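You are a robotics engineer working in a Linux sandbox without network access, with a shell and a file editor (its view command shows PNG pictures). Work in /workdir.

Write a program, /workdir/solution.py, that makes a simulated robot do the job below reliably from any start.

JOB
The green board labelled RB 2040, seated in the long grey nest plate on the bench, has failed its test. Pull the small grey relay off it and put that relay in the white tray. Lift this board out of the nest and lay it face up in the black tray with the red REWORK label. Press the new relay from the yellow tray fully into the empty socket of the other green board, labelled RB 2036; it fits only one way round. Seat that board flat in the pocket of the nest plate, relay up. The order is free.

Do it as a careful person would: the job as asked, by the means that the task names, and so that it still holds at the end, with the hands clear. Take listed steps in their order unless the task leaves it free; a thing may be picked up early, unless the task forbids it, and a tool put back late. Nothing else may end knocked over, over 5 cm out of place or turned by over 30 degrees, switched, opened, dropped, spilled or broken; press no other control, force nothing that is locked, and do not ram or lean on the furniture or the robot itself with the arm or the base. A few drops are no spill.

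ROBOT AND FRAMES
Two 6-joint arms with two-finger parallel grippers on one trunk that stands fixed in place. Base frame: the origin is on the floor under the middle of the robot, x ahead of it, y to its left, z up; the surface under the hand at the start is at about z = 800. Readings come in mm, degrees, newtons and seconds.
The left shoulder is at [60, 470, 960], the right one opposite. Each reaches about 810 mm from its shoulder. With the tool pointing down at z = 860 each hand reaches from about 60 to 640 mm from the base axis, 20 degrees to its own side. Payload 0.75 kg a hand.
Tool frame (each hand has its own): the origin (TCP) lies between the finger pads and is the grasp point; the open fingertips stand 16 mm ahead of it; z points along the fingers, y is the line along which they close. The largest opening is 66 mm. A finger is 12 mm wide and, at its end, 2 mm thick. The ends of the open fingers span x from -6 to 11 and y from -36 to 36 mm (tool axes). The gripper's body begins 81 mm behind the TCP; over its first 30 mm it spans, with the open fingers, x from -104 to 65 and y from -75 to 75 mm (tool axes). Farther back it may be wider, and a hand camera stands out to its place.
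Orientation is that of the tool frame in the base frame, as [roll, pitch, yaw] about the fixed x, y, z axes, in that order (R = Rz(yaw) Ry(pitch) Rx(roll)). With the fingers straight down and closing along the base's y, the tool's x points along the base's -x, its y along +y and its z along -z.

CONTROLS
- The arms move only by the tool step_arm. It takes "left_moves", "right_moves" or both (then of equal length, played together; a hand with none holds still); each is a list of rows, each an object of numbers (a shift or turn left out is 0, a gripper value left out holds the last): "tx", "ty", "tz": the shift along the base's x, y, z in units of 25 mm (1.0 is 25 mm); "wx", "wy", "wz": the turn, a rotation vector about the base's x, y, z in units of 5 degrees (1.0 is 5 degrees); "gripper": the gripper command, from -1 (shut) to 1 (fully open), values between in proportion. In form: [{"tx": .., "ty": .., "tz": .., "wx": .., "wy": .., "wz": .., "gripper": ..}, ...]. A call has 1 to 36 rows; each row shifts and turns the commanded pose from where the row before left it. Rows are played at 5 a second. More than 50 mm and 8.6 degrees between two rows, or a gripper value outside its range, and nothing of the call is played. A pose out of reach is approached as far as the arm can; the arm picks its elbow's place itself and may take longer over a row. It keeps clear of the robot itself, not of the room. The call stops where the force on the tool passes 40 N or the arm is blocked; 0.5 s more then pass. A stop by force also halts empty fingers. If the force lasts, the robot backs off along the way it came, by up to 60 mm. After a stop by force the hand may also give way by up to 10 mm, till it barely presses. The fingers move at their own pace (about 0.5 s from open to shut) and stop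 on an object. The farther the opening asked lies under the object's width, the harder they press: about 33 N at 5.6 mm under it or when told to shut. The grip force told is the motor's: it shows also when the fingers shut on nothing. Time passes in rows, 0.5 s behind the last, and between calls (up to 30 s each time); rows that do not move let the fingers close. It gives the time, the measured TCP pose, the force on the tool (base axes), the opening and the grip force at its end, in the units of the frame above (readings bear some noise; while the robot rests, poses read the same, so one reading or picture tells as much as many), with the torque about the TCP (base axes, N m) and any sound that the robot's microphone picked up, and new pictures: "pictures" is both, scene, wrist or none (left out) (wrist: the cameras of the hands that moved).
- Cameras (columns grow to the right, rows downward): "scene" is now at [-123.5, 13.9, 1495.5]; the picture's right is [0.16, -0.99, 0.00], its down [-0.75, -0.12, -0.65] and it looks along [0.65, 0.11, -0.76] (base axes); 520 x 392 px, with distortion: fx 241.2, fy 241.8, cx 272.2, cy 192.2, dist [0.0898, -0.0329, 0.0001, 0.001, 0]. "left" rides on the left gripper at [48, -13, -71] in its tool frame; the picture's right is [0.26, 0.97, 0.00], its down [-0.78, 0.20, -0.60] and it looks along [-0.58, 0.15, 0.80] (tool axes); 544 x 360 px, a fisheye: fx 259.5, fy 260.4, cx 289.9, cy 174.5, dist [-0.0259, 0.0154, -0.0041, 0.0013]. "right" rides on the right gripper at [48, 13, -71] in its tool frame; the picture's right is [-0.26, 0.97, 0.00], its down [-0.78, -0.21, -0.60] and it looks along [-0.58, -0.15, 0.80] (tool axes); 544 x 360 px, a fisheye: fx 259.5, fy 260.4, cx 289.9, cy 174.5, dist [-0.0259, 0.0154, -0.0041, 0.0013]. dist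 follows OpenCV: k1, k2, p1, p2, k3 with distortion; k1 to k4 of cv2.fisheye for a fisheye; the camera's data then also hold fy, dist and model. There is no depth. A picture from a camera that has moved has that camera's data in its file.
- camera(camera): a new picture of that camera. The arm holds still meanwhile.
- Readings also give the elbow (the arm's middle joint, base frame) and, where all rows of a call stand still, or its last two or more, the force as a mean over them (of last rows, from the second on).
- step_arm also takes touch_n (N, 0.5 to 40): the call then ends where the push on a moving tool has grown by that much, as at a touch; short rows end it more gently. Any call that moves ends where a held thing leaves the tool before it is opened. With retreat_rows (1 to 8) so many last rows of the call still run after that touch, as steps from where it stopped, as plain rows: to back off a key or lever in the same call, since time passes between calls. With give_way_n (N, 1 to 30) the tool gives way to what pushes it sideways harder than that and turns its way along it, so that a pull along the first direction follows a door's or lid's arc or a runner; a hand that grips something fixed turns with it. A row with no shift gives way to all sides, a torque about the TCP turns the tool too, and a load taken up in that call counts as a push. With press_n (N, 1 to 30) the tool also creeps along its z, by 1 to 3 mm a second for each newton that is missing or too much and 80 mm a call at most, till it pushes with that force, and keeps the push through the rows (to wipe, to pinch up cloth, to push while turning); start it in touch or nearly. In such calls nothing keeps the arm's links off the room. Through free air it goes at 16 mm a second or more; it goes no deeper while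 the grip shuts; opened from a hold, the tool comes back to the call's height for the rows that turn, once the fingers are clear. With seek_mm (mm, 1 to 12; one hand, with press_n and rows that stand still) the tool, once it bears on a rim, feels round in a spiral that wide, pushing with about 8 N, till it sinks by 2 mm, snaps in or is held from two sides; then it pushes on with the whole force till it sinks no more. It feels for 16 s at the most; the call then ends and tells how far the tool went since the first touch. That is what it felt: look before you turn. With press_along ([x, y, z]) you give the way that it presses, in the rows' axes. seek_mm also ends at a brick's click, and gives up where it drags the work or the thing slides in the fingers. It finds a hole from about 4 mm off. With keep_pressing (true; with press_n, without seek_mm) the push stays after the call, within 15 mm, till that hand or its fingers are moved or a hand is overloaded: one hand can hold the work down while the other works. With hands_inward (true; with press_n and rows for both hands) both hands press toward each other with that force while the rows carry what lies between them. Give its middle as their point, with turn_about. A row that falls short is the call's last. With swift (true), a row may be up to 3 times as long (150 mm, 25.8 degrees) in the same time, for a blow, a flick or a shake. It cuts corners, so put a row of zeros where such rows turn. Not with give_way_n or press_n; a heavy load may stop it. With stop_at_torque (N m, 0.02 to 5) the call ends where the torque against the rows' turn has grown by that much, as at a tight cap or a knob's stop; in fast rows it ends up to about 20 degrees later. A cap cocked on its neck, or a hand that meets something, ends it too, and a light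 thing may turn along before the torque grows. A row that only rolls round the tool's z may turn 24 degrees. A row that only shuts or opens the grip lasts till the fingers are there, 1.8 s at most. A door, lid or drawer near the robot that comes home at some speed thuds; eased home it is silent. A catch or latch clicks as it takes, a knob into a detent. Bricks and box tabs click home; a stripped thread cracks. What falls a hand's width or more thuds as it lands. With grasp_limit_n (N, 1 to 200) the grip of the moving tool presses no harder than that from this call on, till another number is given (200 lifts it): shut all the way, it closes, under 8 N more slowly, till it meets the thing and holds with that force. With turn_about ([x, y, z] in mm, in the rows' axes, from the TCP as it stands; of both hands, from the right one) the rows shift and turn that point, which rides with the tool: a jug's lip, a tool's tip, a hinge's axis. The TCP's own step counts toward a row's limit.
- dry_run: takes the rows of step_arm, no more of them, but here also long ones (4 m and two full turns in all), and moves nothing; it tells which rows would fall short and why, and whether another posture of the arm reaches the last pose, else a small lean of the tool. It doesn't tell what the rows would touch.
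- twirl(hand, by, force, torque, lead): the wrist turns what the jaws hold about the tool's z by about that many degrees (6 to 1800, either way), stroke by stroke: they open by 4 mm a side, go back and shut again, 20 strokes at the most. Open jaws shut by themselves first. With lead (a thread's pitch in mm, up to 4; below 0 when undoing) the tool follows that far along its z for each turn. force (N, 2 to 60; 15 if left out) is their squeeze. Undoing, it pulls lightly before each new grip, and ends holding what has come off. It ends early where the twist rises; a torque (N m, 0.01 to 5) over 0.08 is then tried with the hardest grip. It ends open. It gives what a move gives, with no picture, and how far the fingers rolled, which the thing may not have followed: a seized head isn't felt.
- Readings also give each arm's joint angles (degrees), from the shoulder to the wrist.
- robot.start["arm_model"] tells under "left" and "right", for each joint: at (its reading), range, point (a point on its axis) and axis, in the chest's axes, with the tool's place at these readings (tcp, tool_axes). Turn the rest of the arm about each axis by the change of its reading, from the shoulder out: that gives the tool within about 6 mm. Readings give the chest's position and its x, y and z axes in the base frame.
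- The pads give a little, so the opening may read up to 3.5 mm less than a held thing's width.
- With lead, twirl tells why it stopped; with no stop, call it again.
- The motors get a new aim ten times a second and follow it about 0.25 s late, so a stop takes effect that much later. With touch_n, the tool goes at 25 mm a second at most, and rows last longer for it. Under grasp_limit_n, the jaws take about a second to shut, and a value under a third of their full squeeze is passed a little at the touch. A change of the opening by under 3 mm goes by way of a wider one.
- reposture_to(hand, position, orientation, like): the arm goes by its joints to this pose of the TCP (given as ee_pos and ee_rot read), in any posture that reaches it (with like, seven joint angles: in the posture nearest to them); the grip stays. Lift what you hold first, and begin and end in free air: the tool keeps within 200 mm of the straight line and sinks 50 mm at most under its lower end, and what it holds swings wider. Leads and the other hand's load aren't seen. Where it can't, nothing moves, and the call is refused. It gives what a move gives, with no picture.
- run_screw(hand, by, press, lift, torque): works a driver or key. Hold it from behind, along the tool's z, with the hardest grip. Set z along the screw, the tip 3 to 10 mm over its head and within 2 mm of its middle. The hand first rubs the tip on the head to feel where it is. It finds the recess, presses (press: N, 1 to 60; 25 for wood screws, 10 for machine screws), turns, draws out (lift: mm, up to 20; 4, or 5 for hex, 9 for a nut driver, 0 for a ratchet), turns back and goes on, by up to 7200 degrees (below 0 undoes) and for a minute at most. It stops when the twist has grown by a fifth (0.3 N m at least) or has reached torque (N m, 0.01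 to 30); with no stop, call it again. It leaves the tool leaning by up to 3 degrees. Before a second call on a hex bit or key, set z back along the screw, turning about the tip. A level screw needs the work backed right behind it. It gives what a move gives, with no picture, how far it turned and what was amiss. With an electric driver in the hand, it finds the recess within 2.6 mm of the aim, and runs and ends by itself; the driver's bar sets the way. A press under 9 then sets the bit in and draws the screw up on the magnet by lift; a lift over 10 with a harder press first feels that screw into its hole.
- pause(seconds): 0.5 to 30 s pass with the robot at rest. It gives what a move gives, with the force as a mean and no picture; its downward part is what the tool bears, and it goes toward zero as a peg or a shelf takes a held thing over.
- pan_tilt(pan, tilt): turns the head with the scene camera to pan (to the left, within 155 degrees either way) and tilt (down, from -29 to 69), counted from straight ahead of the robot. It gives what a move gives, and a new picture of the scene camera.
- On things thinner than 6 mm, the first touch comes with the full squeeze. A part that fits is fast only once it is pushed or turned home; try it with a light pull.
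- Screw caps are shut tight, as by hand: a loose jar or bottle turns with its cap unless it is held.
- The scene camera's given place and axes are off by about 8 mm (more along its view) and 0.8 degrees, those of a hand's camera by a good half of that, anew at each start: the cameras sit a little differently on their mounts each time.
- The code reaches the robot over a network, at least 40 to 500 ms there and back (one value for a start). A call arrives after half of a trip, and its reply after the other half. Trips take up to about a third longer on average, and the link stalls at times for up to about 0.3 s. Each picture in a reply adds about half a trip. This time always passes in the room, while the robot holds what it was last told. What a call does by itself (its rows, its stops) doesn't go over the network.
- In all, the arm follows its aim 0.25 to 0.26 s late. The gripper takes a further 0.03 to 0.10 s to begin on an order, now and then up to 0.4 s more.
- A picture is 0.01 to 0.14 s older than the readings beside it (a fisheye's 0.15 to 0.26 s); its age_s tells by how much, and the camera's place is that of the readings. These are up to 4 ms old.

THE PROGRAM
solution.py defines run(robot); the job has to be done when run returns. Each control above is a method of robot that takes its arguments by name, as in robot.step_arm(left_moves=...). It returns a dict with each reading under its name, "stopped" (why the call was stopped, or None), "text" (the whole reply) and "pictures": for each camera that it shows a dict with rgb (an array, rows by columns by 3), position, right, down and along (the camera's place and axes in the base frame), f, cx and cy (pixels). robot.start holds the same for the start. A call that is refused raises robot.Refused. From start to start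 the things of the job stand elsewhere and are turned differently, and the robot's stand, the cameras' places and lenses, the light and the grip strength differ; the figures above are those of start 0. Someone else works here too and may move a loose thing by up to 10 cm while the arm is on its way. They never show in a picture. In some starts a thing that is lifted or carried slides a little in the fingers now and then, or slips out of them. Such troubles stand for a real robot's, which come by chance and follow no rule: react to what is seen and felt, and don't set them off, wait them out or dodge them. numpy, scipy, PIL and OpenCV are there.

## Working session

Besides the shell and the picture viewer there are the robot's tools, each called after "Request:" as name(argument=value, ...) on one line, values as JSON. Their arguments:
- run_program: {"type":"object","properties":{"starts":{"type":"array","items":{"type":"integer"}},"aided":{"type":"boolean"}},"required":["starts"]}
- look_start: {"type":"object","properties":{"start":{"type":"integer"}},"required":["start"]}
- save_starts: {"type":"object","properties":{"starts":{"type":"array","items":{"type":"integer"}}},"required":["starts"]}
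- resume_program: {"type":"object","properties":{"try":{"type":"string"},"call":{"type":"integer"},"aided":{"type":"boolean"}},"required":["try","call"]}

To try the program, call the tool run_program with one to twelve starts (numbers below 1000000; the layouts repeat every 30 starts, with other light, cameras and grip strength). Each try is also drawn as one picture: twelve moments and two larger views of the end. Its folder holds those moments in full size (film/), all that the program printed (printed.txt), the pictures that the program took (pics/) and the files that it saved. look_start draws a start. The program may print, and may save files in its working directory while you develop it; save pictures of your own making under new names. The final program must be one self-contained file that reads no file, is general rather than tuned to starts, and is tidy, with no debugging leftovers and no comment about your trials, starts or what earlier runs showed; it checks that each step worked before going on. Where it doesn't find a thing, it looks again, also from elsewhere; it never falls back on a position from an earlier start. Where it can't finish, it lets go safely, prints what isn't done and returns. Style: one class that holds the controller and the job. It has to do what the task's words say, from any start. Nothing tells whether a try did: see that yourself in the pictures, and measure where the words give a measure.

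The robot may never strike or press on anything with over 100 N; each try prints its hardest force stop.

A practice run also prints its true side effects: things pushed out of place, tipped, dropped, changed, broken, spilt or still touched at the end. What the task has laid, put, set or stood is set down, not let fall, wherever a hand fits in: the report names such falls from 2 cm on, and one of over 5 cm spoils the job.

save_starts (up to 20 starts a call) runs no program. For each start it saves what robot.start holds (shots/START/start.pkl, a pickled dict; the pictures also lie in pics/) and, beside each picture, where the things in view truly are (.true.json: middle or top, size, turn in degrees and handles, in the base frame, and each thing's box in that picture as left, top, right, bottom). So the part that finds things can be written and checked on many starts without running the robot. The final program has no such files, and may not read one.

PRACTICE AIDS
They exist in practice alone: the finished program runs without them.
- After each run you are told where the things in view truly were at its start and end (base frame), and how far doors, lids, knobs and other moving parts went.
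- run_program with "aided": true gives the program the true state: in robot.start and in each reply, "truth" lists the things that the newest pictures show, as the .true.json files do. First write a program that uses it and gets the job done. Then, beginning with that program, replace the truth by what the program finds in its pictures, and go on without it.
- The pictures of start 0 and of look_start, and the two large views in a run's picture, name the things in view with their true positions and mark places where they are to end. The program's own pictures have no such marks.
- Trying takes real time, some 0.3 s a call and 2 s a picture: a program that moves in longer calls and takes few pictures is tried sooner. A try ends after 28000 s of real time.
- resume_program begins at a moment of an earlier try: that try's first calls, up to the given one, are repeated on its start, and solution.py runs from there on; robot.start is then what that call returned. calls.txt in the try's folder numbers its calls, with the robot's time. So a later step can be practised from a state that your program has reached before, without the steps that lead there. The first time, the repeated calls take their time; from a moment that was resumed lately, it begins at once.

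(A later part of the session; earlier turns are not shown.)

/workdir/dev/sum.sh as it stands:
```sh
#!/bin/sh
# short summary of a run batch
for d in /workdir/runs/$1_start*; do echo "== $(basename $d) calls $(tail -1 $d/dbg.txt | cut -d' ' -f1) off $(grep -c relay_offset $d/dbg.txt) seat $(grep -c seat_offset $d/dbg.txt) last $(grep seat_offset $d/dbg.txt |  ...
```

Request:
run_program(starts=[50,51,52,53,54,55,56,59,87,118,98,102], aided=true)

```text
start 50: the program ran to its end; ended at 473 s after 164 calls; force stops 0; side effects: none; picture: runs/029_start50/film.png
truly, at the start (base frame, mm): relay board middle [500.0, 151.0, 816.0], turned 90.0 degrees; plug-in relay middle [496.0, 169.0, 820.0], turned 90.0 degrees; weighing tray middle [324.0, 218.0, 817.0], turned 91.0 degrees; rework tray top [330.0, -69.0, 804.0], turned 90.0 degrees; empty-socket board middle [291.0, 365.0, 806.0], turned -29.0 degrees; grey nest pocket top [500.0, 151.0, 809.0], turned 90.0 degrees; lid valve lever middle [552.0, -445.0, 896.0], turned to -25.0 degrees (shut -25.0, open 25.0); plug-in relay middle [445.0, 406.0, 810.0], turned 90.0 degrees; relay tray middle [430.0, 431.0, 809.0], turned 90.0 degrees; start button middle [555.0, 547.0, 860.0], slid to -0.0 (shut 0.0, open 4.0); emergency stop button middle [620.0, 555.0, 878.0], slid to 0.0 (shut 0.0, open 8.0); mode dial middle [580.0, 680.0, 864.0], turned to 0.0 degrees (shut 0.0, open 120.0); tester power switch middle [580.0, 748.0, 864.0], turned to 60.0 degrees (shut 0.0, open 60.0); nest plate middle [500.0, 121.0, 812.0], turned 90.0 degrees; tool drawer middle [408.0, -410.0, 617.0], slid to 0.0 (shut 0.0, open 380.0)
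truly, at the end (base frame, mm): relay board middle [324.0, -50.0, 810.0], turned -89.0 degrees; plug-in relay middle [322.0, 196.0, 810.0], turned -91.0 degrees; weighing tray middle [325.0, 216.0, 817.0], turned 91.0 degrees; rework tray top [330.0, -69.0, 804.0], turned 90.0 degrees; empty-socket board middle [501.0, 151.0, 816.0], turned 90.0 degrees; grey nest pocket top [500.0, 151.0, 809.0], turned 90.0 degrees; relay tray middle [430.0, 431.0, 809.0], turned 90.0 degrees; lid valve lever middle [552.0, -445.0, 896.0], turned to -25.0 degrees (shut -25.0, open 25.0); emergency stop button middle [620.0, 555.0, 878.0], slid to 0.0 (shut 0.0, open 8.0); plug-in relay middle [497.0, 169.0, 820.0], turned 90.0 degrees; mode dial middle [580.0, 680.0, 864.0], turned to 0.0 degrees (shut 0.0, open 120.0); tool drawer middle [408.0, -410.0, 617.0], slid to 0.0 (shut 0.0, open 380.0); rework tray middle [330.0, -69.0, 811.0], turned 90.0 degrees
truly, parts that move: lid valve lever turns from -25 (shut) to 25 (open) degrees: -25 at the start, -25 to -25 on the way, -25 at the end; start button slides from 0 (shut) to 4 (open) mm: -0 at the start, -0 to -0 on the way, -0 at the end; emergency stop button slides from 0 (shut) to 8 (open) mm: 0 at the start, 0 to 0 on the way, 0 at the end; mode dial turns from 0 (shut) to 120 (open) degrees: 0 at the start, 0 to 0 on the way, 0 at the end; tester power switch turns from 0 (shut) to 60 (open) degrees: 60 at the start, 60 to 60 on the way, 60 at the end; tool drawer slides from 0 (shut) to 380 (open) mm: 0 at the start, 0 to 0 on the way, 0 at the end; reset button slides from 0 (shut) to 4 (open) mm: -0 at the start, -0 to -0 on the way, -0 at the end; acrylic lid turns from 0 (shut) to 80 (open) degrees: -0 at the start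, -0 to -0 on the way, -0 at the end
Done: putting the old relay in the white tray
Done: laying board RB 2040 in the black tray
Done: pressing the new relay into board RB 2036
Done: seating board RB 2036 in the nest

start 51: the program ran to its end; ended at 797 s after 293 calls; force stops 0; side effects: none; picture: runs/029_start51/film.png
truly, at the start (base frame, mm): relay board middle [500.0, 30.0, 816.0], turned 90.0 degrees; plug-in relay middle [496.0, 48.0, 820.0], turned 90.0 degrees; weighing tray middle [320.0, 30.0, 817.0], turned 90.0 degrees; rework tray top [330.0, -190.0, 804.0], turned 90.0 degrees; empty-socket board middle [285.0, 279.0, 806.0], turned -37.0 degrees; grey nest pocket top [500.0, 30.0, 809.0], turned 90.0 degrees; rework tray middle [330.0, -190.0, 811.0], turned 90.0 degrees; plug-in relay middle [445.0, 285.0, 810.0], turned 90.0 degrees; relay tray middle [430.0, 310.0, 809.0], turned 90.0 degrees; nest plate middle [500.0, 0.0, 812.0], turned 90.0 degrees; start button middle [555.0, 447.0, 860.0], slid to -0.0 (shut 0.0, open 4.0); reset button middle [555.0, 505.0, 860.0], slid to -0.0 (shut 0.0, open 4.0); emergency stop button middle [620.0, 455.0, 878.0], slid to 0.0 (shut 0.0, open 8.0)
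truly, at the end (base frame, mm): relay board middle [329.0, -178.0, 810.0], turned 86.0 degrees; plug-in relay middle [324.0, 44.0, 810.0], turned 90.0 degrees; weighing tray middle [320.0, 30.0, 817.0], turned 90.0 degrees; rework tray top [330.0, -190.0, 804.0], turned 90.0 degrees; empty-socket board middle [500.0, 31.0, 816.0], turned 90.0 degrees; grey nest pocket top [501.0, 30.0, 809.0], turned 90.0 degrees; relay tray middle [430.0, 310.0, 809.0], turned 90.0 degrees; lid valve lever middle [552.0, -545.0, 896.0], turned to -25.0 degrees (shut -25.0, open 25.0); start button middle [555.0, 447.0, 860.0], slid to -0.0 (shut 0.0, open 4.0); reset button middle [555.0, 505.0, 860.0], slid to -0.0 (shut 0.0, open 4.0); rework tray middle [330.0, -190.0, 811.0], turned 90.0 degrees; mode dial middle [580.0, 580.0, 864.0], turned to 0.0 degrees (shut 0.0, open 120.0); emergency stop button middle [620.0, 455.0, 878.0], slid to 0.0 (shut 0.0, open 8.0); tester power switch middle [580.0, 648.0, 864.0], turned to 60.0 degrees (shut 0.0, open 60.0); tool drawer middle [408.0, -510.0, 617.0], slid to 0.0 (shut 0.0, open 380.0)
truly, parts that move: start button slides from 0 (shut) to 4 (open) mm: -0 at the start, -0 to -0 on the way, -0 at the end; reset button slides from 0 (shut) to 4 (open) mm: -0 at the start, -0 to -0 on the way, -0 at the end; emergency stop button slides from 0 (shut) to 8 (open) mm: 0 at the start, 0 to 0 on the way, 0 at the end; mode dial turns from 0 (shut) to 120 (open) degrees: 0 at the start, 0 to 0 on the way, 0 at the end; tester power switch turns from 0 (shut) to 60 (open) degrees: 60 at the start, 60 to 60 on the way, 60 at the end; lid valve lever turns from -25 (shut) to 25 (open) degrees: -25 at the start, -25 to -25 on the way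, -25 at the end; tool drawer slides from 0 (shut) to 380 (open) mm: 0 at the start, 0 to 0 on the way, 0 at the end; acrylic lid turns from 0 (shut) to 80 (open) degrees: -0 at the start, -0 to -0 on the way, -0 at the end
Trouble: the new relay has come off its board
Trouble: the new relay is not fully home
Done: putting the old relay in the white tray
Done: laying board RB 2040 in the black tray
Done: pressing the new relay into board RB 2036
Done: seating board RB 2036 in the nest

start 52: the program ran to its end; ended at 497 s after 160 calls; force stops 0; side effects: none; picture: runs/029_start52/film.png
truly, at the start (base frame, mm): relay board middle [500.0, 28.0, 816.0], turned 90.0 degrees; plug-in relay middle [496.0, 46.0, 820.0], turned 90.0 degrees; weighing tray middle [320.0, 28.0, 817.0], turned 90.0 degrees; rework tray top [330.0, -192.0, 804.0], turned 90.0 degrees; empty-socket board middle [281.0, 294.0, 806.0], turned -29.0 degrees; grey nest pocket top [500.0, 28.0, 809.0], turned 90.0 degrees; plug-in relay middle [445.0, 283.0, 810.0], turned 90.0 degrees; relay tray middle [430.0, 308.0, 809.0], turned 90.0 degrees; rework tray middle [330.0, -192.0, 811.0], turned 90.0 degrees; nest plate middle [500.0, -2.0, 812.0], turned 90.0 degrees; start button middle [555.0, 447.0, 860.0], slid to -0.0 (shut 0.0, open 4.0); emergency stop button middle [620.0, 455.0, 878.0], slid to 0.0 (shut 0.0, open 8.0); reset button middle [555.0, 505.0, 860.0], slid to -0.0 (shut 0.0, open 4.0)
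truly, at the end (base frame, mm): relay board middle [326.0, -166.0, 810.0], turned 91.0 degrees; plug-in relay middle [340.0, 20.0, 810.0], turned 90.0 degrees; weighing tray middle [320.0, 28.0, 817.0], turned 90.0 degrees; rework tray top [330.0, -192.0, 804.0], turned 90.0 degrees; empty-socket board middle [501.0, 27.0, 816.0], turned 90.0 degrees; grey nest pocket top [500.0, 28.0, 809.0], turned 90.0 degrees; relay tray middle [430.0, 308.0, 809.0], turned 90.0 degrees; lid valve lever middle [552.0, -545.0, 896.0], turned to -25.0 degrees (shut -25.0, open 25.0); rework tray middle [330.0, -192.0, 811.0], turned 90.0 degrees; start button middle [555.0, 447.0, 860.0], slid to -0.0 (shut 0.0, open 4.0); reset button middle [555.0, 505.0, 860.0], slid to -0.0 (shut 0.0, open 4.0); mode dial middle [580.0, 580.0, 864.0], turned to 0.0 degrees (shut 0.0, open 120.0); emergency stop button middle [620.0, 455.0, 878.0], slid to 0.0 (shut 0.0, open 8.0); tester power switch middle [580.0, 648.0, 864.0], turned to 60.0 degrees (shut 0.0, open 60.0); tool drawer middle [408.0, -510.0, 617.0], slid to 0.0 (shut 0.0, open 380.0)
truly, parts that move: start button slides from 0 (shut) to 4 (open) mm: -0 at the start, -0 to -0 on the way, -0 at the end; emergency stop button slides from 0 (shut) to 8 (open) mm: 0 at the start, 0 to 0 on the way, 0 at the end; reset button slides from 0 (shut) to 4 (open) mm: -0 at the start, -0 to -0 on the way, -0 at the end; mode dial turns from 0 (shut) to 120 (open) degrees: 0 at the start, 0 to 0 on the way, 0 at the end; tester power switch turns from 0 (shut) to 60 (open) degrees: 60 at the start, 60 to 60 on the way, 60 at the end; lid valve lever turns from -25 (shut) to 25 (open) degrees: -25 at the start, -25 to -25 on the way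, -25 at the end; tool drawer slides from 0 (shut) to 380 (open) mm: 0 at the start, 0 to 0 on the way, 0 at the end; acrylic lid turns from 0 (shut) to 80 (open) degrees: -0 at the start, -0 to -0 on the way, -0 at the end
Done: putting the old relay in the white tray
Done: laying board RB 2040 in the black tray
Done: pressing the new relay into board RB 2036
Done: seating board RB 2036 in the nest

start 53: the program ran to its end; ended at 539 s after 184 calls; force stops 0; side effects: none; picture: runs/029_start53/film.png
truly, at the start (base frame, mm): relay board middle [500.0, 15.0, 816.0], turned 90.0 degrees; plug-in relay middle [496.0, 33.0, 820.0], turned 90.0 degrees; weighing tray middle [320.0, 15.0, 817.0], turned 90.0 degrees; rework tray top [379.0, -337.0, 804.0], turned 172.0 degrees; empty-socket board middle [280.0, 181.0, 806.0], turned -64.0 degrees; grey nest pocket top [500.0, 15.0, 809.0], turned 90.0 degrees; nest plate middle [500.0, -15.0, 812.0], turned 90.0 degrees; rework tray middle [379.0, -337.0, 811.0], turned 172.0 degrees; plug-in relay middle [445.0, 270.0, 810.0], turned 90.0 degrees; relay tray middle [430.0, 295.0, 809.0], turned 90.0 degrees; start button middle [555.0, 447.0, 860.0], slid to -0.0 (shut 0.0, open 4.0)
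truly, at the end (base frame, mm): relay board middle [358.0, -356.0, 810.0], turned -9.0 degrees; plug-in relay middle [334.0, 14.0, 810.0], turned 60.0 degrees; weighing tray middle [321.0, 14.0, 817.0], turned 90.0 degrees; rework tray top [379.0, -337.0, 804.0], turned 172.0 degrees; empty-socket board middle [501.0, 16.0, 816.0], turned 90.0 degrees; grey nest pocket top [500.0, 15.0, 809.0], turned 90.0 degrees; rework tray middle [379.0, -337.0, 811.0], turned 172.0 degrees; relay tray middle [430.0, 295.0, 809.0], turned 90.0 degrees; start button middle [555.0, 447.0, 860.0], slid to -0.0 (shut 0.0, open 4.0); reset button middle [555.0, 505.0, 860.0], slid to -0.0 (shut 0.0, open 4.0); lid valve lever middle [552.0, -545.0, 896.0], turned to -25.0 degrees (shut -25.0, open 25.0); mode dial middle [580.0, 580.0, 864.0], turned to 0.0 degrees (shut 0.0, open 120.0); emergency stop button middle [620.0, 455.0, 878.0], slid to 0.0 (shut 0.0, open 8.0); tester power switch middle [580.0, 648.0, 864.0], turned to 60.0 degrees (shut 0.0, open 60.0); tool drawer middle [408.0, -510.0, 617.0], slid to 0.0 (shut 0.0, open 380.0)
truly, parts that move: start button slides from 0 (shut) to 4 (open) mm: -0 at the start, -0 to -0 on the way, -0 at the end; reset button slides from 0 (shut) to 4 (open) mm: -0 at the start, -0 to -0 on the way, -0 at the end; mode dial turns from 0 (shut) to 120 (open) degrees: 0 at the start, 0 to 0 on the way, 0 at the end; emergency stop button slides from 0 (shut) to 8 (open) mm: 0 at the start, 0 to 0 on the way, 0 at the end; tester power switch turns from 0 (shut) to 60 (open) degrees: 60 at the start, 60 to 60 on the way, 60 at the end; lid valve lever turns from -25 (shut) to 25 (open) degrees: -25 at the start, -25 to -25 on the way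, -25 at the end; tool drawer slides from 0 (shut) to 380 (open) mm: 0 at the start, 0 to 0 on the way, 0 at the end; acrylic lid turns from 0 (shut) to 80 (open) degrees: -0 at the start, -0 to -0 on the way, -0 at the end
Done: putting the old relay in the white tray
Done: laying board RB 2040 in the black tray
Done: pressing the new relay into board RB 2036
Done: seating board RB 2036 in the nest

start 54: the program ran to its end; ended at 438 s after 162 calls; force stops 0; side effects: none; picture: runs/029_start54/film.png
truly, at the start (base frame, mm): relay board middle [550.0, 152.0, 816.0], turned 90.0 degrees; plug-in relay middle [546.0, 170.0, 820.0], turned 90.0 degrees; weighing tray middle [370.0, 152.0, 817.0], turned 90.0 degrees; rework tray top [380.0, -68.0, 804.0], turned 90.0 degrees; empty-socket board middle [330.0, 355.0, 806.0], turned 109.0 degrees; grey nest pocket top [550.0, 152.0, 809.0], turned 90.0 degrees; lid valve lever middle [602.0, -545.0, 896.0], turned to -25.0 degrees (shut -25.0, open 25.0); plug-in relay middle [495.0, 407.0, 810.0], turned 90.0 degrees; relay tray middle [480.0, 432.0, 809.0], turned 90.0 degrees; start button middle [605.0, 447.0, 860.0], slid to -0.0 (shut 0.0, open 4.0); reset button middle [605.0, 505.0, 860.0], slid to -0.0 (shut 0.0, open 4.0); nest plate middle [550.0, 122.0, 812.0], turned 90.0 degrees; emergency stop button middle [670.0, 455.0, 878.0], slid to 0.0 (shut 0.0, open 8.0); tool drawer middle [458.0, -510.0, 617.0], slid to 0.0 (shut 0.0, open 380.0); mode dial middle [630.0, 580.0, 864.0], turned to 0.0 degrees (shut 0.0, open 120.0)
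truly, at the end (base frame, mm): relay board middle [378.0, -68.0, 810.0], turned 92.0 degrees; plug-in relay middle [367.0, 194.0, 810.0], turned 81.0 degrees; weighing tray middle [363.0, 215.0, 817.0], turned 82.0 degrees; rework tray top [379.0, -68.0, 804.0], turned 90.0 degrees; empty-socket board middle [550.0, 152.0, 816.0], turned 90.0 degrees; grey nest pocket top [549.0, 152.0, 809.0], turned 90.0 degrees; relay tray middle [480.0, 432.0, 809.0], turned 90.0 degrees; lid valve lever middle [602.0, -545.0, 896.0], turned to -25.0 degrees (shut -25.0, open 25.0); start button middle [605.0, 447.0, 860.0], slid to -0.0 (shut 0.0, open 4.0); reset button middle [605.0, 505.0, 860.0], slid to -0.0 (shut 0.0, open 4.0); mode dial middle [630.0, 580.0, 864.0], turned to 0.0 degrees (shut 0.0, open 120.0); emergency stop button middle [670.0, 455.0, 878.0], slid to 0.0 (shut 0.0, open 8.0)
truly, parts that move: lid valve lever turns from -25 (shut) to 25 (open) degrees: -25 at the start, -25 to -25 on the way, -25 at the end; start button slides from 0 (shut) to 4 (open) mm: -0 at the start, -0 to -0 on the way, -0 at the end; reset button slides from 0 (shut) to 4 (open) mm: -0 at the start, -0 to -0 on the way, -0 at the end; emergency stop button slides from 0 (shut) to 8 (open) mm: 0 at the start, 0 to 0 on the way, 0 at the end; tool drawer slides from 0 (shut) to 380 (open) mm: 0 at the start, 0 to 0 on the way, 0 at the end; mode dial turns from 0 (shut) to 120 (open) degrees: 0 at the start, 0 to 0 on the way, 0 at the end; outer clamp bar turns from 0 (shut) to 88 (open) degrees: 0 at the start, 0 to 0 on the way, 0 at the end; outer toggle clamp turns from 0 (shut) to 58 (open) degrees: -0 at the start, -0 to -0 on the way, -0 at the end
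Done: putting the old relay in the white tray
Done: laying board RB 2040 in the black tray
Done: pressing the new relay into board RB 2036
Done: seating board RB 2036 in the nest

start 55: the program ran to its end; ended at 519 s after 181 calls; force stops 0; side effects: none; picture: runs/029_start55/film.png
truly, at the start (base frame, mm): relay board middle [550.0, 44.0, 816.0], turned 90.0 degrees; plug-in relay middle [546.0, 62.0, 820.0], turned 90.0 degrees; weighing tray middle [353.0, 44.0, 817.0], turned 74.0 degrees; rework tray top [349.0, -187.0, 804.0], turned -89.0 degrees; empty-socket board middle [358.0, 196.0, 806.0], turned -172.0 degrees; grey nest pocket top [550.0, 44.0, 809.0], turned 90.0 degrees; rework tray middle [349.0, -187.0, 811.0], turned -89.0 degrees; plug-in relay middle [495.0, 299.0, 810.0], turned 90.0 degrees; relay tray middle [480.0, 324.0, 809.0], turned 90.0 degrees; nest plate middle [550.0, 14.0, 812.0], turned 90.0 degrees; emergency stop button middle [670.0, 505.0, 878.0], slid to 0.0 (shut 0.0, open 8.0); reset button middle [605.0, 555.0, 860.0], slid to -0.0 (shut 0.0, open 4.0)
truly, at the end (base frame, mm): relay board middle [349.0, -163.0, 810.0], turned 90.0 degrees; plug-in relay middle [339.0, 43.0, 810.0], turned 105.0 degrees; weighing tray middle [353.0, 44.0, 817.0], turned 74.0 degrees; rework tray top [349.0, -187.0, 804.0], turned -89.0 degrees; empty-socket board middle [548.0, 45.0, 816.0], turned 90.0 degrees; grey nest pocket top [549.0, 44.0, 809.0], turned 90.0 degrees; relay tray middle [480.0, 324.0, 809.0], turned 90.0 degrees; rework tray middle [349.0, -187.0, 811.0], turned -89.0 degrees; lid valve lever middle [602.0, -495.0, 896.0], turned to -25.0 degrees (shut -25.0, open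 25.0); start button middle [605.0, 497.0, 860.0], slid to -0.0 (shut 0.0, open 4.0); reset button middle [605.0, 555.0, 860.0], slid to -0.0 (shut 0.0, open 4.0); emergency stop button middle [670.0, 505.0, 878.0], slid to 0.0 (shut 0.0, open 8.0); mode dial middle [630.0, 630.0, 864.0], turned to 0.0 degrees (shut 0.0, open 120.0)
truly, parts that move: emergency stop button slides from 0 (shut) to 8 (open) mm: 0 at the start, 0 to 0 on the way, 0 at the end; reset button slides from 0 (shut) to 4 (open) mm: -0 at the start, -0 to -0 on the way, -0 at the end; mode dial turns from 0 (shut) to 120 (open) degrees: 0 at the start, 0 to 0 on the way, 0 at the end; lid valve lever turns from -25 (shut) to 25 (open) degrees: -25 at the start, -25 to -25 on the way, -25 at the end; start button slides from 0 (shut) to 4 (open) mm: -0 at the start, -0 to -0 on the way, -0 at the end; acrylic lid turns from 0 (shut) to 80 (open) degrees: -0 at the start, -0 to -0 on the way, -0 at the end; outer clamp bar turns from 0 (shut) to 88 (open) degrees: 0 at the start, 0 to 0 on the way, 0 at the end; outer toggle clamp turns from 0 (shut) to 58 (open) degrees: -0 at the start, -0 to -0 on the way, -0 at the end
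Trouble: board RB 2040 slipped out of the left hand
Done: putting the old relay in the white tray
Done: laying board RB 2040 in the black tray
Done: pressing the new relay into board RB 2036
Done: seating board RB 2036 in the nest

start 56: the program ran to its end; ended at 435 s after 157 calls; force stops 0; side effects: none; picture: runs/029_start56/film.png
truly, at the start (base frame, mm): relay board middle [550.0, 85.0, 816.0], turned 90.0 degrees; plug-in relay middle [546.0, 103.0, 820.0], turned 90.0 degrees; weighing tray middle [357.0, 92.0, 817.0], turned 170.0 degrees; rework tray top [345.0, -175.0, 804.0], turned -89.0 degrees; empty-socket board middle [325.0, 306.0, 806.0], turned 111.0 degrees; grey nest pocket top [550.0, 85.0, 809.0], turned 90.0 degrees; rework tray middle [345.0, -175.0, 811.0], turned -89.0 degrees; plug-in relay middle [495.0, 340.0, 810.0], turned 90.0 degrees; relay tray middle [480.0, 365.0, 809.0], turned 90.0 degrees; nest plate middle [550.0, 55.0, 812.0], turned 90.0 degrees; start button middle [605.0, 447.0, 860.0], slid to -0.0 (shut 0.0, open 4.0); reset button middle [605.0, 505.0, 860.0], slid to -0.0 (shut 0.0, open 4.0); emergency stop button middle [670.0, 455.0, 878.0], slid to 0.0 (shut 0.0, open 8.0)
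truly, at the end (base frame, mm): relay board middle [338.0, -136.0, 810.0], turned 96.0 degrees; plug-in relay middle [360.0, 81.0, 810.0], turned 171.0 degrees; weighing tray middle [358.0, 92.0, 817.0], turned 170.0 degrees; rework tray top [345.0, -175.0, 804.0], turned -89.0 degrees; empty-socket board middle [549.0, 83.0, 816.0], turned 90.0 degrees; grey nest pocket top [549.0, 84.0, 809.0], turned 90.0 degrees; relay tray middle [480.0, 365.0, 809.0], turned 90.0 degrees; rework tray middle [345.0, -175.0, 811.0], turned -89.0 degrees; lid valve lever middle [602.0, -545.0, 896.0], turned to -25.0 degrees (shut -25.0, open 25.0); start button middle [605.0, 447.0, 860.0], slid to -0.0 (shut 0.0, open 4.0); reset button middle [605.0, 505.0, 860.0], slid to -0.0 (shut 0.0, open 4.0); mode dial middle [630.0, 580.0, 864.0], turned to 0.0 degrees (shut 0.0, open 120.0); emergency stop button middle [670.0, 455.0, 878.0], slid to 0.0 (shut 0.0, open 8.0); tester power switch middle [630.0, 648.0, 864.0], turned to 60.0 degrees (shut 0.0, open 60.0)
truly, parts that move: start button slides from 0 (shut) to 4 (open) mm: -0 at the start, -0 to -0 on the way, -0 at the end; reset button slides from 0 (shut) to 4 (open) mm: -0 at the start, -0 to -0 on the way, -0 at the end; emergency stop button slides from 0 (shut) to 8 (open) mm: 0 at the start, 0 to 0 on the way, 0 at the end; mode dial turns from 0 (shut) to 120 (open) degrees: 0 at the start, 0 to 0 on the way, 0 at the end; lid valve lever turns from -25 (shut) to 25 (open) degrees: -25 at the start, -25 to -25 on the way, -25 at the end; outer clamp bar turns from 0 (shut) to 88 (open) degrees: 0 at the start, 0 to 0 on the way, 0 at the end; acrylic lid turns from 0 (shut) to 80 (open) degrees: -0 at the start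, -0 to -0 on the way, -0 at the end; outer toggle clamp turns from 0 (shut) to 58 (open) degrees: -0 at the start, -0 to -0 on the way, -0 at the end
Done: putting the old relay in the white tray
Done: laying board RB 2040 in the black tray
Done: pressing the new relay into board RB 2036
Done: seating board RB 2036 in the nest

start 59: the program ran to its end; ended at 698 s after 225 calls; force stops 0; side effects: none; picture: runs/029_start59/film.png
truly, at the start (base frame, mm): relay board middle [541.0, 10.0, 816.0], turned 90.0 degrees; plug-in relay middle [537.0, 28.0, 820.0], turned 90.0 degrees; weighing tray middle [361.0, 10.0, 817.0], turned 90.0 degrees; rework tray top [371.0, -210.0, 804.0], turned 90.0 degrees; empty-socket board middle [290.0, 205.0, 806.0], turned 98.0 degrees; grey nest pocket top [541.0, 10.0, 809.0], turned 90.0 degrees; rework tray middle [371.0, -210.0, 811.0], turned 90.0 degrees; nest plate middle [541.0, -20.0, 812.0], turned 90.0 degrees; plug-in relay middle [486.0, 265.0, 810.0], turned 90.0 degrees; relay tray middle [471.0, 290.0, 809.0], turned 90.0 degrees
truly, at the end (base frame, mm): relay board middle [376.0, -174.0, 810.0], turned 90.0 degrees; plug-in relay middle [372.0, -156.0, 813.0], turned 90.0 degrees; weighing tray middle [361.0, 10.0, 817.0], turned 90.0 degrees; rework tray top [371.0, -210.0, 804.0], turned 90.0 degrees; empty-socket board middle [543.0, 10.0, 816.0], turned 90.0 degrees; grey nest pocket top [542.0, 10.0, 809.0], turned 90.0 degrees; lid valve lever middle [552.0, -495.0, 896.0], turned to -25.0 degrees (shut -25.0, open 25.0); rework tray middle [371.0, -210.0, 811.0], turned 90.0 degrees; relay tray middle [471.0, 290.0, 809.0], turned 90.0 degrees; start button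 middle [555.0, 497.0, 860.0], slid to -0.0 (shut 0.0, open 4.0); reset button middle [555.0, 555.0, 860.0], slid to -0.0 (shut 0.0, open 4.0); emergency stop button middle [620.0, 505.0, 878.0], slid to 0.0 (shut 0.0, open 8.0); mode dial middle [580.0, 630.0, 864.0], turned to 0.0 degrees (shut 0.0, open 120.0); tool drawer middle [408.0, -460.0, 617.0], slid to 0.0 (shut 0.0, open 380.0); tester power switch middle [580.0, 698.0, 864.0], turned to 60.0 degrees (shut 0.0, open 60.0)
truly, parts that move: start button slides from 0 (shut) to 4 (open) mm: -0 at the start, -0 to -0 on the way, -0 at the end; reset button slides from 0 (shut) to 4 (open) mm: -0 at the start, -0 to -0 on the way, -0 at the end; emergency stop button slides from 0 (shut) to 8 (open) mm: 0 at the start, 0 to 0 on the way, 0 at the end; mode dial turns from 0 (shut) to 120 (open) degrees: 0 at the start, 0 to 0 on the way, 0 at the end; tester power switch turns from 0 (shut) to 60 (open) degrees: 60 at the start, 60 to 60 on the way, 60 at the end; lid valve lever turns from -25 (shut) to 25 (open) degrees: -25 at the start, -25 to -25 on the way, -25 at the end; tool drawer slides from 0 (shut) to 380 (open) mm: 0 at the start, 0 to 0 on the way, 0 at the end; acrylic lid turns from 0 (shut) to 80 (open) degrees: -0 at the start, -0 to -0 on the way, -0 at the end
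Trouble: no hand can take board RB 2040 to its place
Trouble: no hand can take board RB 2040 to its place
Trouble: the old board is not known to be out of the nest
Trouble: the old board is not known to be out of the nest
Trouble: no hand can take board RB 2040 to its place
Trouble: no hand can take board RB 2040 to its place
Trouble: the old board is not known to be out of the nest
Trouble: the old board is not known to be out of the nest
Trouble: no hand can take board RB 2040 to its place
Trouble: no hand can take board RB 2040 to its place
Trouble: the old board is not known to be out of the nest
Trouble: the old board is not known to be out of the nest
Trouble: no hand can take board RB 2040 to its place
Trouble: no hand can take board RB 2040 to its place
Not done: putting the old relay in the white tray
Done: laying board RB 2040 in the black tray
Done: pressing the new relay into board RB 2036
Done: seating board RB 2036 in the nest

start 87: the program ran to its end; ended at 614 s after 215 calls; force stops 0; side effects: none; picture: runs/029_start87/film.png
truly, at the start (base frame, mm): relay board middle [500.0, -99.0, 816.0], turned 90.0 degrees; plug-in relay middle [496.0, -81.0, 820.0], turned 90.0 degrees; weighing tray middle [320.0, -99.0, 817.0], turned 90.0 degrees; rework tray top [296.0, -383.0, 804.0], turned 86.0 degrees; empty-socket board middle [270.0, 161.0, 806.0], turned -113.0 degrees; grey nest pocket top [500.0, -99.0, 809.0], turned 90.0 degrees; plug-in relay middle [445.0, 156.0, 810.0], turned 90.0 degrees; relay tray middle [430.0, 181.0, 809.0], turned 90.0 degrees; nest plate middle [500.0, -129.0, 812.0], turned 90.0 degrees; rework tray middle [296.0, -383.0, 811.0], turned 86.0 degrees; lid valve lever middle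 [552.0, -445.0, 896.0], turned to -25.0 degrees (shut -25.0, open 25.0)
truly, at the end (base frame, mm): relay board middle [291.0, -343.0, 810.0], turned 85.0 degrees; plug-in relay middle [314.0, -104.0, 810.0], turned -164.0 degrees; weighing tray middle [320.0, -98.0, 817.0], turned 90.0 degrees; rework tray top [296.0, -383.0, 804.0], turned 86.0 degrees; empty-socket board middle [500.0, -98.0, 816.0], turned 90.0 degrees; grey nest pocket top [500.0, -99.0, 809.0], turned 90.0 degrees; rework tray middle [296.0, -383.0, 811.0], turned 86.0 degrees; lid valve lever middle [552.0, -445.0, 896.0], turned to -25.0 degrees (shut -25.0, open 25.0); start button middle [555.0, 547.0, 860.0], slid to -0.0 (shut 0.0, open 4.0); reset button middle [555.0, 605.0, 860.0], slid to -0.0 (shut 0.0, open 4.0); relay tray middle [430.0, 181.0, 809.0], turned 90.0 degrees; emergency stop button middle [620.0, 555.0, 878.0], slid to 0.0 (shut 0.0, open 8.0); tool drawer middle [408.0, -410.0, 617.0], slid to 0.0 (shut 0.0, open 380.0); mode dial middle [580.0, 680.0, 864.0], turned to 0.0 degrees (shut 0.0, open 120.0)
truly, parts that move: lid valve lever turns from -25 (shut) to 25 (open) degrees: -25 at the start, -25 to -25 on the way, -25 at the end; emergency stop button slides from 0 (shut) to 8 (open) mm: 0 at the start, 0 to 0 on the way, 0 at the end; tool drawer slides from 0 (shut) to 380 (open) mm: 0 at the start, 0 to 0 on the way, 0 at the end; start button slides from 0 (shut) to 4 (open) mm: -0 at the start, -0 to -0 on the way, -0 at the end; reset button slides from 0 (shut) to 4 (open) mm: -0 at the start, -0 to -0 on the way, -0 at the end; mode dial turns from 0 (shut) to 120 (open) degrees: 0 at the start, 0 to 0 on the way, 0 at the end; acrylic lid turns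 from 0 (shut) to 80 (open) degrees: -0 at the start, -0 to -0 on the way, -0 at the end; inner clamp bar turns from 0 (shut) to 88 (open) degrees: 0 at the start, 0 to 0 on the way, 0 at the end
Done: putting the old relay in the white tray
Done: laying board RB 2040 in the black tray
Done: pressing the new relay into board RB 2036
Done: seating board RB 2036 in the nest

start 118: the program ran to its end; ended at 511 s after 188 calls; force stops 0; side effects: none; picture: runs/029_start118/film.png
truly, at the start (base frame, mm): relay board middle [550.0, -75.0, 816.0], turned 90.0 degrees; plug-in relay middle [546.0, -57.0, 820.0], turned 90.0 degrees; weighing tray middle [348.0, -73.0, 817.0], turned -178.0 degrees; rework tray top [359.0, -322.0, 804.0], turned 92.0 degrees; empty-socket board middle [321.0, 98.0, 806.0], turned -18.0 degrees; grey nest pocket top [550.0, -75.0, 809.0], turned 90.0 degrees; plug-in relay middle [495.0, 180.0, 810.0], turned 90.0 degrees; relay tray middle [480.0, 205.0, 809.0], turned 90.0 degrees; rework tray middle [359.0, -322.0, 811.0], turned 92.0 degrees; nest plate middle [550.0, -105.0, 812.0], turned 90.0 degrees; lid valve lever middle [602.0, -445.0, 896.0], turned to -25.0 degrees (shut -25.0, open 25.0)
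truly, at the end (base frame, mm): relay board middle [361.0, -279.0, 810.0], turned 93.0 degrees; plug-in relay middle [352.0, -63.0, 810.0], turned 94.0 degrees; weighing tray middle [348.0, -73.0, 817.0], turned -178.0 degrees; rework tray top [359.0, -322.0, 804.0], turned 92.0 degrees; empty-socket board middle [550.0, -75.0, 816.0], turned 90.0 degrees; grey nest pocket top [550.0, -75.0, 809.0], turned 90.0 degrees; rework tray middle [359.0, -322.0, 811.0], turned 92.0 degrees; lid valve lever middle [602.0, -445.0, 896.0], turned to -25.0 degrees (shut -25.0, open 25.0); start button middle [605.0, 547.0, 860.0], slid to -0.0 (shut 0.0, open 4.0); relay tray middle [480.0, 205.0, 809.0], turned 90.0 degrees; reset button middle [605.0, 605.0, 860.0], slid to -0.0 (shut 0.0, open 4.0); tool drawer middle [458.0, -410.0, 617.0], slid to 0.0 (shut 0.0, open 380.0)
truly, parts that move: lid valve lever turns from -25 (shut) to 25 (open) degrees: -25 at the start, -25 to -25 on the way, -25 at the end; start button slides from 0 (shut) to 4 (open) mm: -0 at the start, -0 to -0 on the way, -0 at the end; reset button slides from 0 (shut) to 4 (open) mm: -0 at the start, -0 to -0 on the way, -0 at the end; tool drawer slides from 0 (shut) to 380 (open) mm: 0 at the start, 0 to 0 on the way, 0 at the end; acrylic lid turns from 0 (shut) to 80 (open) degrees: -0 at the start, -0 to -0 on the way, -0 at the end; inner clamp bar turns from 0 (shut) to 88 (open) degrees: 0 at the start, 0 to 0 on the way, 0 at the end; inner toggle clamp turns from 0 (shut) to 58 (open) degrees: -0 at the start, -0 to -0 on the way, -0 at the end; emergency stop button slides from 0 (shut) to 8 (open) mm: 0 at the start, 0 to 0 on the way, 0 at the end
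Done: putting the old relay in the white tray
Done: laying board RB 2040 in the black tray
Done: pressing the new relay into board RB 2036
Done: seating board RB 2036 in the nest

start 98: the program ran to its end; ended at 577 s after 219 calls; force stops 0; side effects: none; picture: runs/029_start98/film.png
truly, at the start (base frame, mm): relay board middle [500.0, -108.0, 816.0], turned 90.0 degrees; plug-in relay middle [496.0, -90.0, 820.0], turned 90.0 degrees; weighing tray middle [316.0, -116.0, 817.0], turned 179.0 degrees; rework tray top [330.0, -328.0, 804.0], turned 90.0 degrees; empty-socket board middle [287.0, 63.0, 806.0], turned 74.0 degrees; grey nest pocket top [500.0, -108.0, 809.0], turned 90.0 degrees; plug-in relay middle [445.0, 147.0, 810.0], turned 90.0 degrees; relay tray middle [430.0, 172.0, 809.0], turned 90.0 degrees; rework tray middle [330.0, -328.0, 811.0], turned 90.0 degrees; lid valve lever middle [552.0, -445.0, 896.0], turned to -25.0 degrees (shut -25.0, open 25.0); nest plate middle [500.0, -138.0, 812.0], turned 90.0 degrees
truly, at the end (base frame, mm): relay board middle [317.0, -327.0, 810.0], turned -90.0 degrees; plug-in relay middle [312.0, -103.0, 810.0], turned -165.0 degrees; weighing tray middle [316.0, -116.0, 817.0], turned 179.0 degrees; rework tray top [330.0, -328.0, 804.0], turned 90.0 degrees; empty-socket board middle [501.0, -106.0, 816.0], turned 90.0 degrees; grey nest pocket top [500.0, -107.0, 809.0], turned 90.0 degrees; rework tray middle [330.0, -328.0, 811.0], turned 90.0 degrees; lid valve lever middle [552.0, -445.0, 896.0], turned to -25.0 degrees (shut -25.0, open 25.0); start button middle [555.0, 547.0, 860.0], slid to -0.0 (shut 0.0, open 4.0); reset button middle [555.0, 605.0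, 860.0], slid to -0.0 (shut 0.0, open 4.0); relay tray middle [430.0, 172.0, 809.0], turned 90.0 degrees; emergency stop button middle [620.0, 555.0, 878.0], slid to 0.0 (shut 0.0, open 8.0); tool drawer middle [408.0, -410.0, 617.0], slid to 0.0 (shut 0.0, open 380.0)
truly, parts that move: lid valve lever turns from -25 (shut) to 25 (open) degrees: -25 at the start, -25 to -25 on the way, -25 at the end; emergency stop button slides from 0 (shut) to 8 (open) mm: 0 at the start, 0 to 0 on the way, 0 at the end; tool drawer slides from 0 (shut) to 380 (open) mm: 0 at the start, 0 to 0 on the way, 0 at the end; start button slides from 0 (shut) to 4 (open) mm: -0 at the start, -0 to -0 on the way, -0 at the end; reset button slides from 0 (shut) to 4 (open) mm: -0 at the start, -0 to -0 on the way, -0 at the end; acrylic lid turns from 0 (shut) to 80 (open) degrees: -0 at the start, -0 to -0 on the way, -0 at the end; inner clamp bar turns from 0 (shut) to 88 (open) degrees: 0 at the start, 0 to 0 on the way, 0 at the end; inner toggle clamp turns from 0 (shut) to 58 (open) degrees: -0 at the start, -0 to -0 on the way, -0 at the end
Trouble: board RB 2040 slipped out of the right hand
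Trouble: the right arm was stopped: stopped in row 1 (right hand): the held thing left the tool; the commanded pose is now the measured one
Done: putting the old relay in the white tray
Done: laying board RB 2040 in the black tray
Done: pressing the new relay into board RB 2036
Done: seating board RB 2036 in the nest

start 102: the program ran to its end; ended at 539 s after 172 calls; force stops 0; side effects: none; picture: runs/029_start102/film.png
truly, at the start (base frame, mm): relay board middle [500.0, 111.0, 816.0], turned 90.0 degrees; plug-in relay middle [496.0, 129.0, 820.0], turned 90.0 degrees; weighing tray middle [286.0, 112.0, 817.0], turned 89.0 degrees; rework tray top [330.0, -109.0, 804.0], turned 90.0 degrees; empty-socket board middle [290.0, 265.0, 806.0], turned -119.0 degrees; grey nest pocket top [500.0, 111.0, 809.0], turned 90.0 degrees; rework tray middle [330.0, -109.0, 811.0], turned 90.0 degrees; nest plate middle [500.0, 81.0, 812.0], turned 90.0 degrees; plug-in relay middle [445.0, 366.0, 810.0], turned 90.0 degrees; relay tray middle [430.0, 391.0, 809.0], turned 90.0 degrees
truly, at the end (base frame, mm): relay board middle [320.0, -89.0, 810.0], turned 91.0 degrees; plug-in relay middle [282.0, 107.0, 810.0], turned 89.0 degrees; weighing tray middle [286.0, 112.0, 817.0], turned 89.0 degrees; rework tray top [330.0, -109.0, 804.0], turned 90.0 degrees; empty-socket board middle [501.0, 110.0, 816.0], turned 90.0 degrees; grey nest pocket top [500.0, 111.0, 809.0], turned 90.0 degrees; relay tray middle [430.0, 391.0, 809.0], turned 90.0 degrees; lid valve lever middle [552.0, -445.0, 896.0], turned to -25.0 degrees (shut -25.0, open 25.0); start button middle [555.0, 547.0, 860.0], slid to -0.0 (shut 0.0, open 4.0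); reset button middle [555.0, 605.0, 860.0], slid to -0.0 (shut 0.0, open 4.0); emergency stop button middle [620.0, 555.0, 878.0], slid to 0.0 (shut 0.0, open 8.0); rework tray middle [330.0, -109.0, 811.0], turned 90.0 degrees; mode dial middle [580.0, 680.0, 864.0], turned to 0.0 degrees (shut 0.0, open 120.0); tool drawer middle [408.0, -410.0, 617.0], slid to 0.0 (shut 0.0, open 380.0); plug-in relay middle [497.0, 128.0, 820.0], turned 91.0 degrees
truly, parts that move: start button slides from 0 (shut) to 4 (open) mm: -0 at the start, -0 to -0 on the way, -0 at the end; reset button slides from 0 (shut) to 4 (open) mm: -0 at the start, -0 to -0 on the way, -0 at the end; emergency stop button slides from 0 (shut) to 8 (open) mm: 0 at the start, 0 to 0 on the way, 0 at the end; mode dial turns from 0 (shut) to 120 (open) degrees: 0 at the start, 0 to 0 on the way, 0 at the end; lid valve lever turns from -25 (shut) to 25 (open) degrees: -25 at the start, -25 to -25 on the way, -25 at the end; tool drawer slides from 0 (shut) to 380 (open) mm: 0 at the start, 0 to 0 on the way, 0 at the end; acrylic lid turns from 0 (shut) to 80 (open) degrees: -0 at the start, -0 to -0 on the way, -0 at the end; outer clamp bar turns from 0 (shut) to 88 (open) degrees: 0 at the start, 0 to 0 on the way, 0 at the end
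Done: putting the old relay in the white tray
Done: laying board RB 2040 in the black tray
Done: pressing the new relay into board RB 2036
Done: seating board RB 2036 in the nest
```

```bash
cd /workdir; dev/sum.sh 029 130 6
```

```text
== 029_start102 calls 172 off 4 seat 7 last  (-0.4,-0.7,0.1 y-0.0 t0.4) 
== 029_start118 calls 188 off 4 seat 7 last  (-0.3,0.1,-0.2 y-0.3 t0.1) 
== 029_start50 calls 164 off 4 seat 6 last  (-0.5,-1.2,-0.1 y-0.1 t0.2) 
== 029_start51 calls 293 off 12 seat 15 last  (0.7,0.2,-0.4 y0.6 t0.2) 
140 TROUBLE seat_new_board the new relay has come off its board
192 TROUBLE fit_new_relay the new relay is not fully home
== 029_start52 calls 160 off 4 seat 6 last  (-0.9,-0.5,0.0 y0.2 t0.3) 
== 029_start53 calls 184 off 4 seat 6 last  (0.8,-0.5,-0.3 y-0.3 t0.4) 
== 029_start54 calls 162 off 4 seat 6 last  (-0.8,-0.9,0.1 y0.2 t0.1) 
== 029_start55 calls 181 off 4 seat 7 last  (0.4,0.7,-0.4 y0.1 t0.5) 
22 STOP stopped in row 12 (left hand): the held thing left the tool; the commanded pose is now the measured one ['take_over', 'car
22 TROUBLE move board RB 2040 slipped out of the left hand
== 029_start56 calls 157 off 4 seat 6 last  (-0.4,-0.0,-0.0 y-0.3 t0.2) 
== 029_start59 calls 225 off 4 seat 6 last  (0.2,-0.8,0.5 y-0.0 t0.2) 
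13 TROUBLE plan_carry no hand can take board RB 2040 to its place
20 TROUBLE plan_carry no hand can take board RB 2040 to its place
65 TROUBLE seat_new_board the old board is not known to be out of the nest
66 TROUBLE seat_new_board the old board is not known to be out of the nest
73 TROUBLE plan_carry no hand can take board RB 2040 to its place
83 TROUBLE plan_carry no hand can take board RB 2040 to its place
== 029_start87 calls 215 off 7 seat 6 last  (1.2,0.1,-0.1 y-0.0 t0.5) 
== 029_start98 calls 219 off 4 seat 6 last  (1.1,-0.6,0.1 y-0.3 t0.1) 
25 TROUBLE move board RB 2040 slipped out of the right hand
26 STOP stopped in row 1 (right hand): the held thing left the tool; the commanded pose is now the measured one ['attempt', 'park'
26 TROUBLE travel the right arm was stopped: stopped in row 1 (right hand): the held thing left the tool; the commanded pose is no
```

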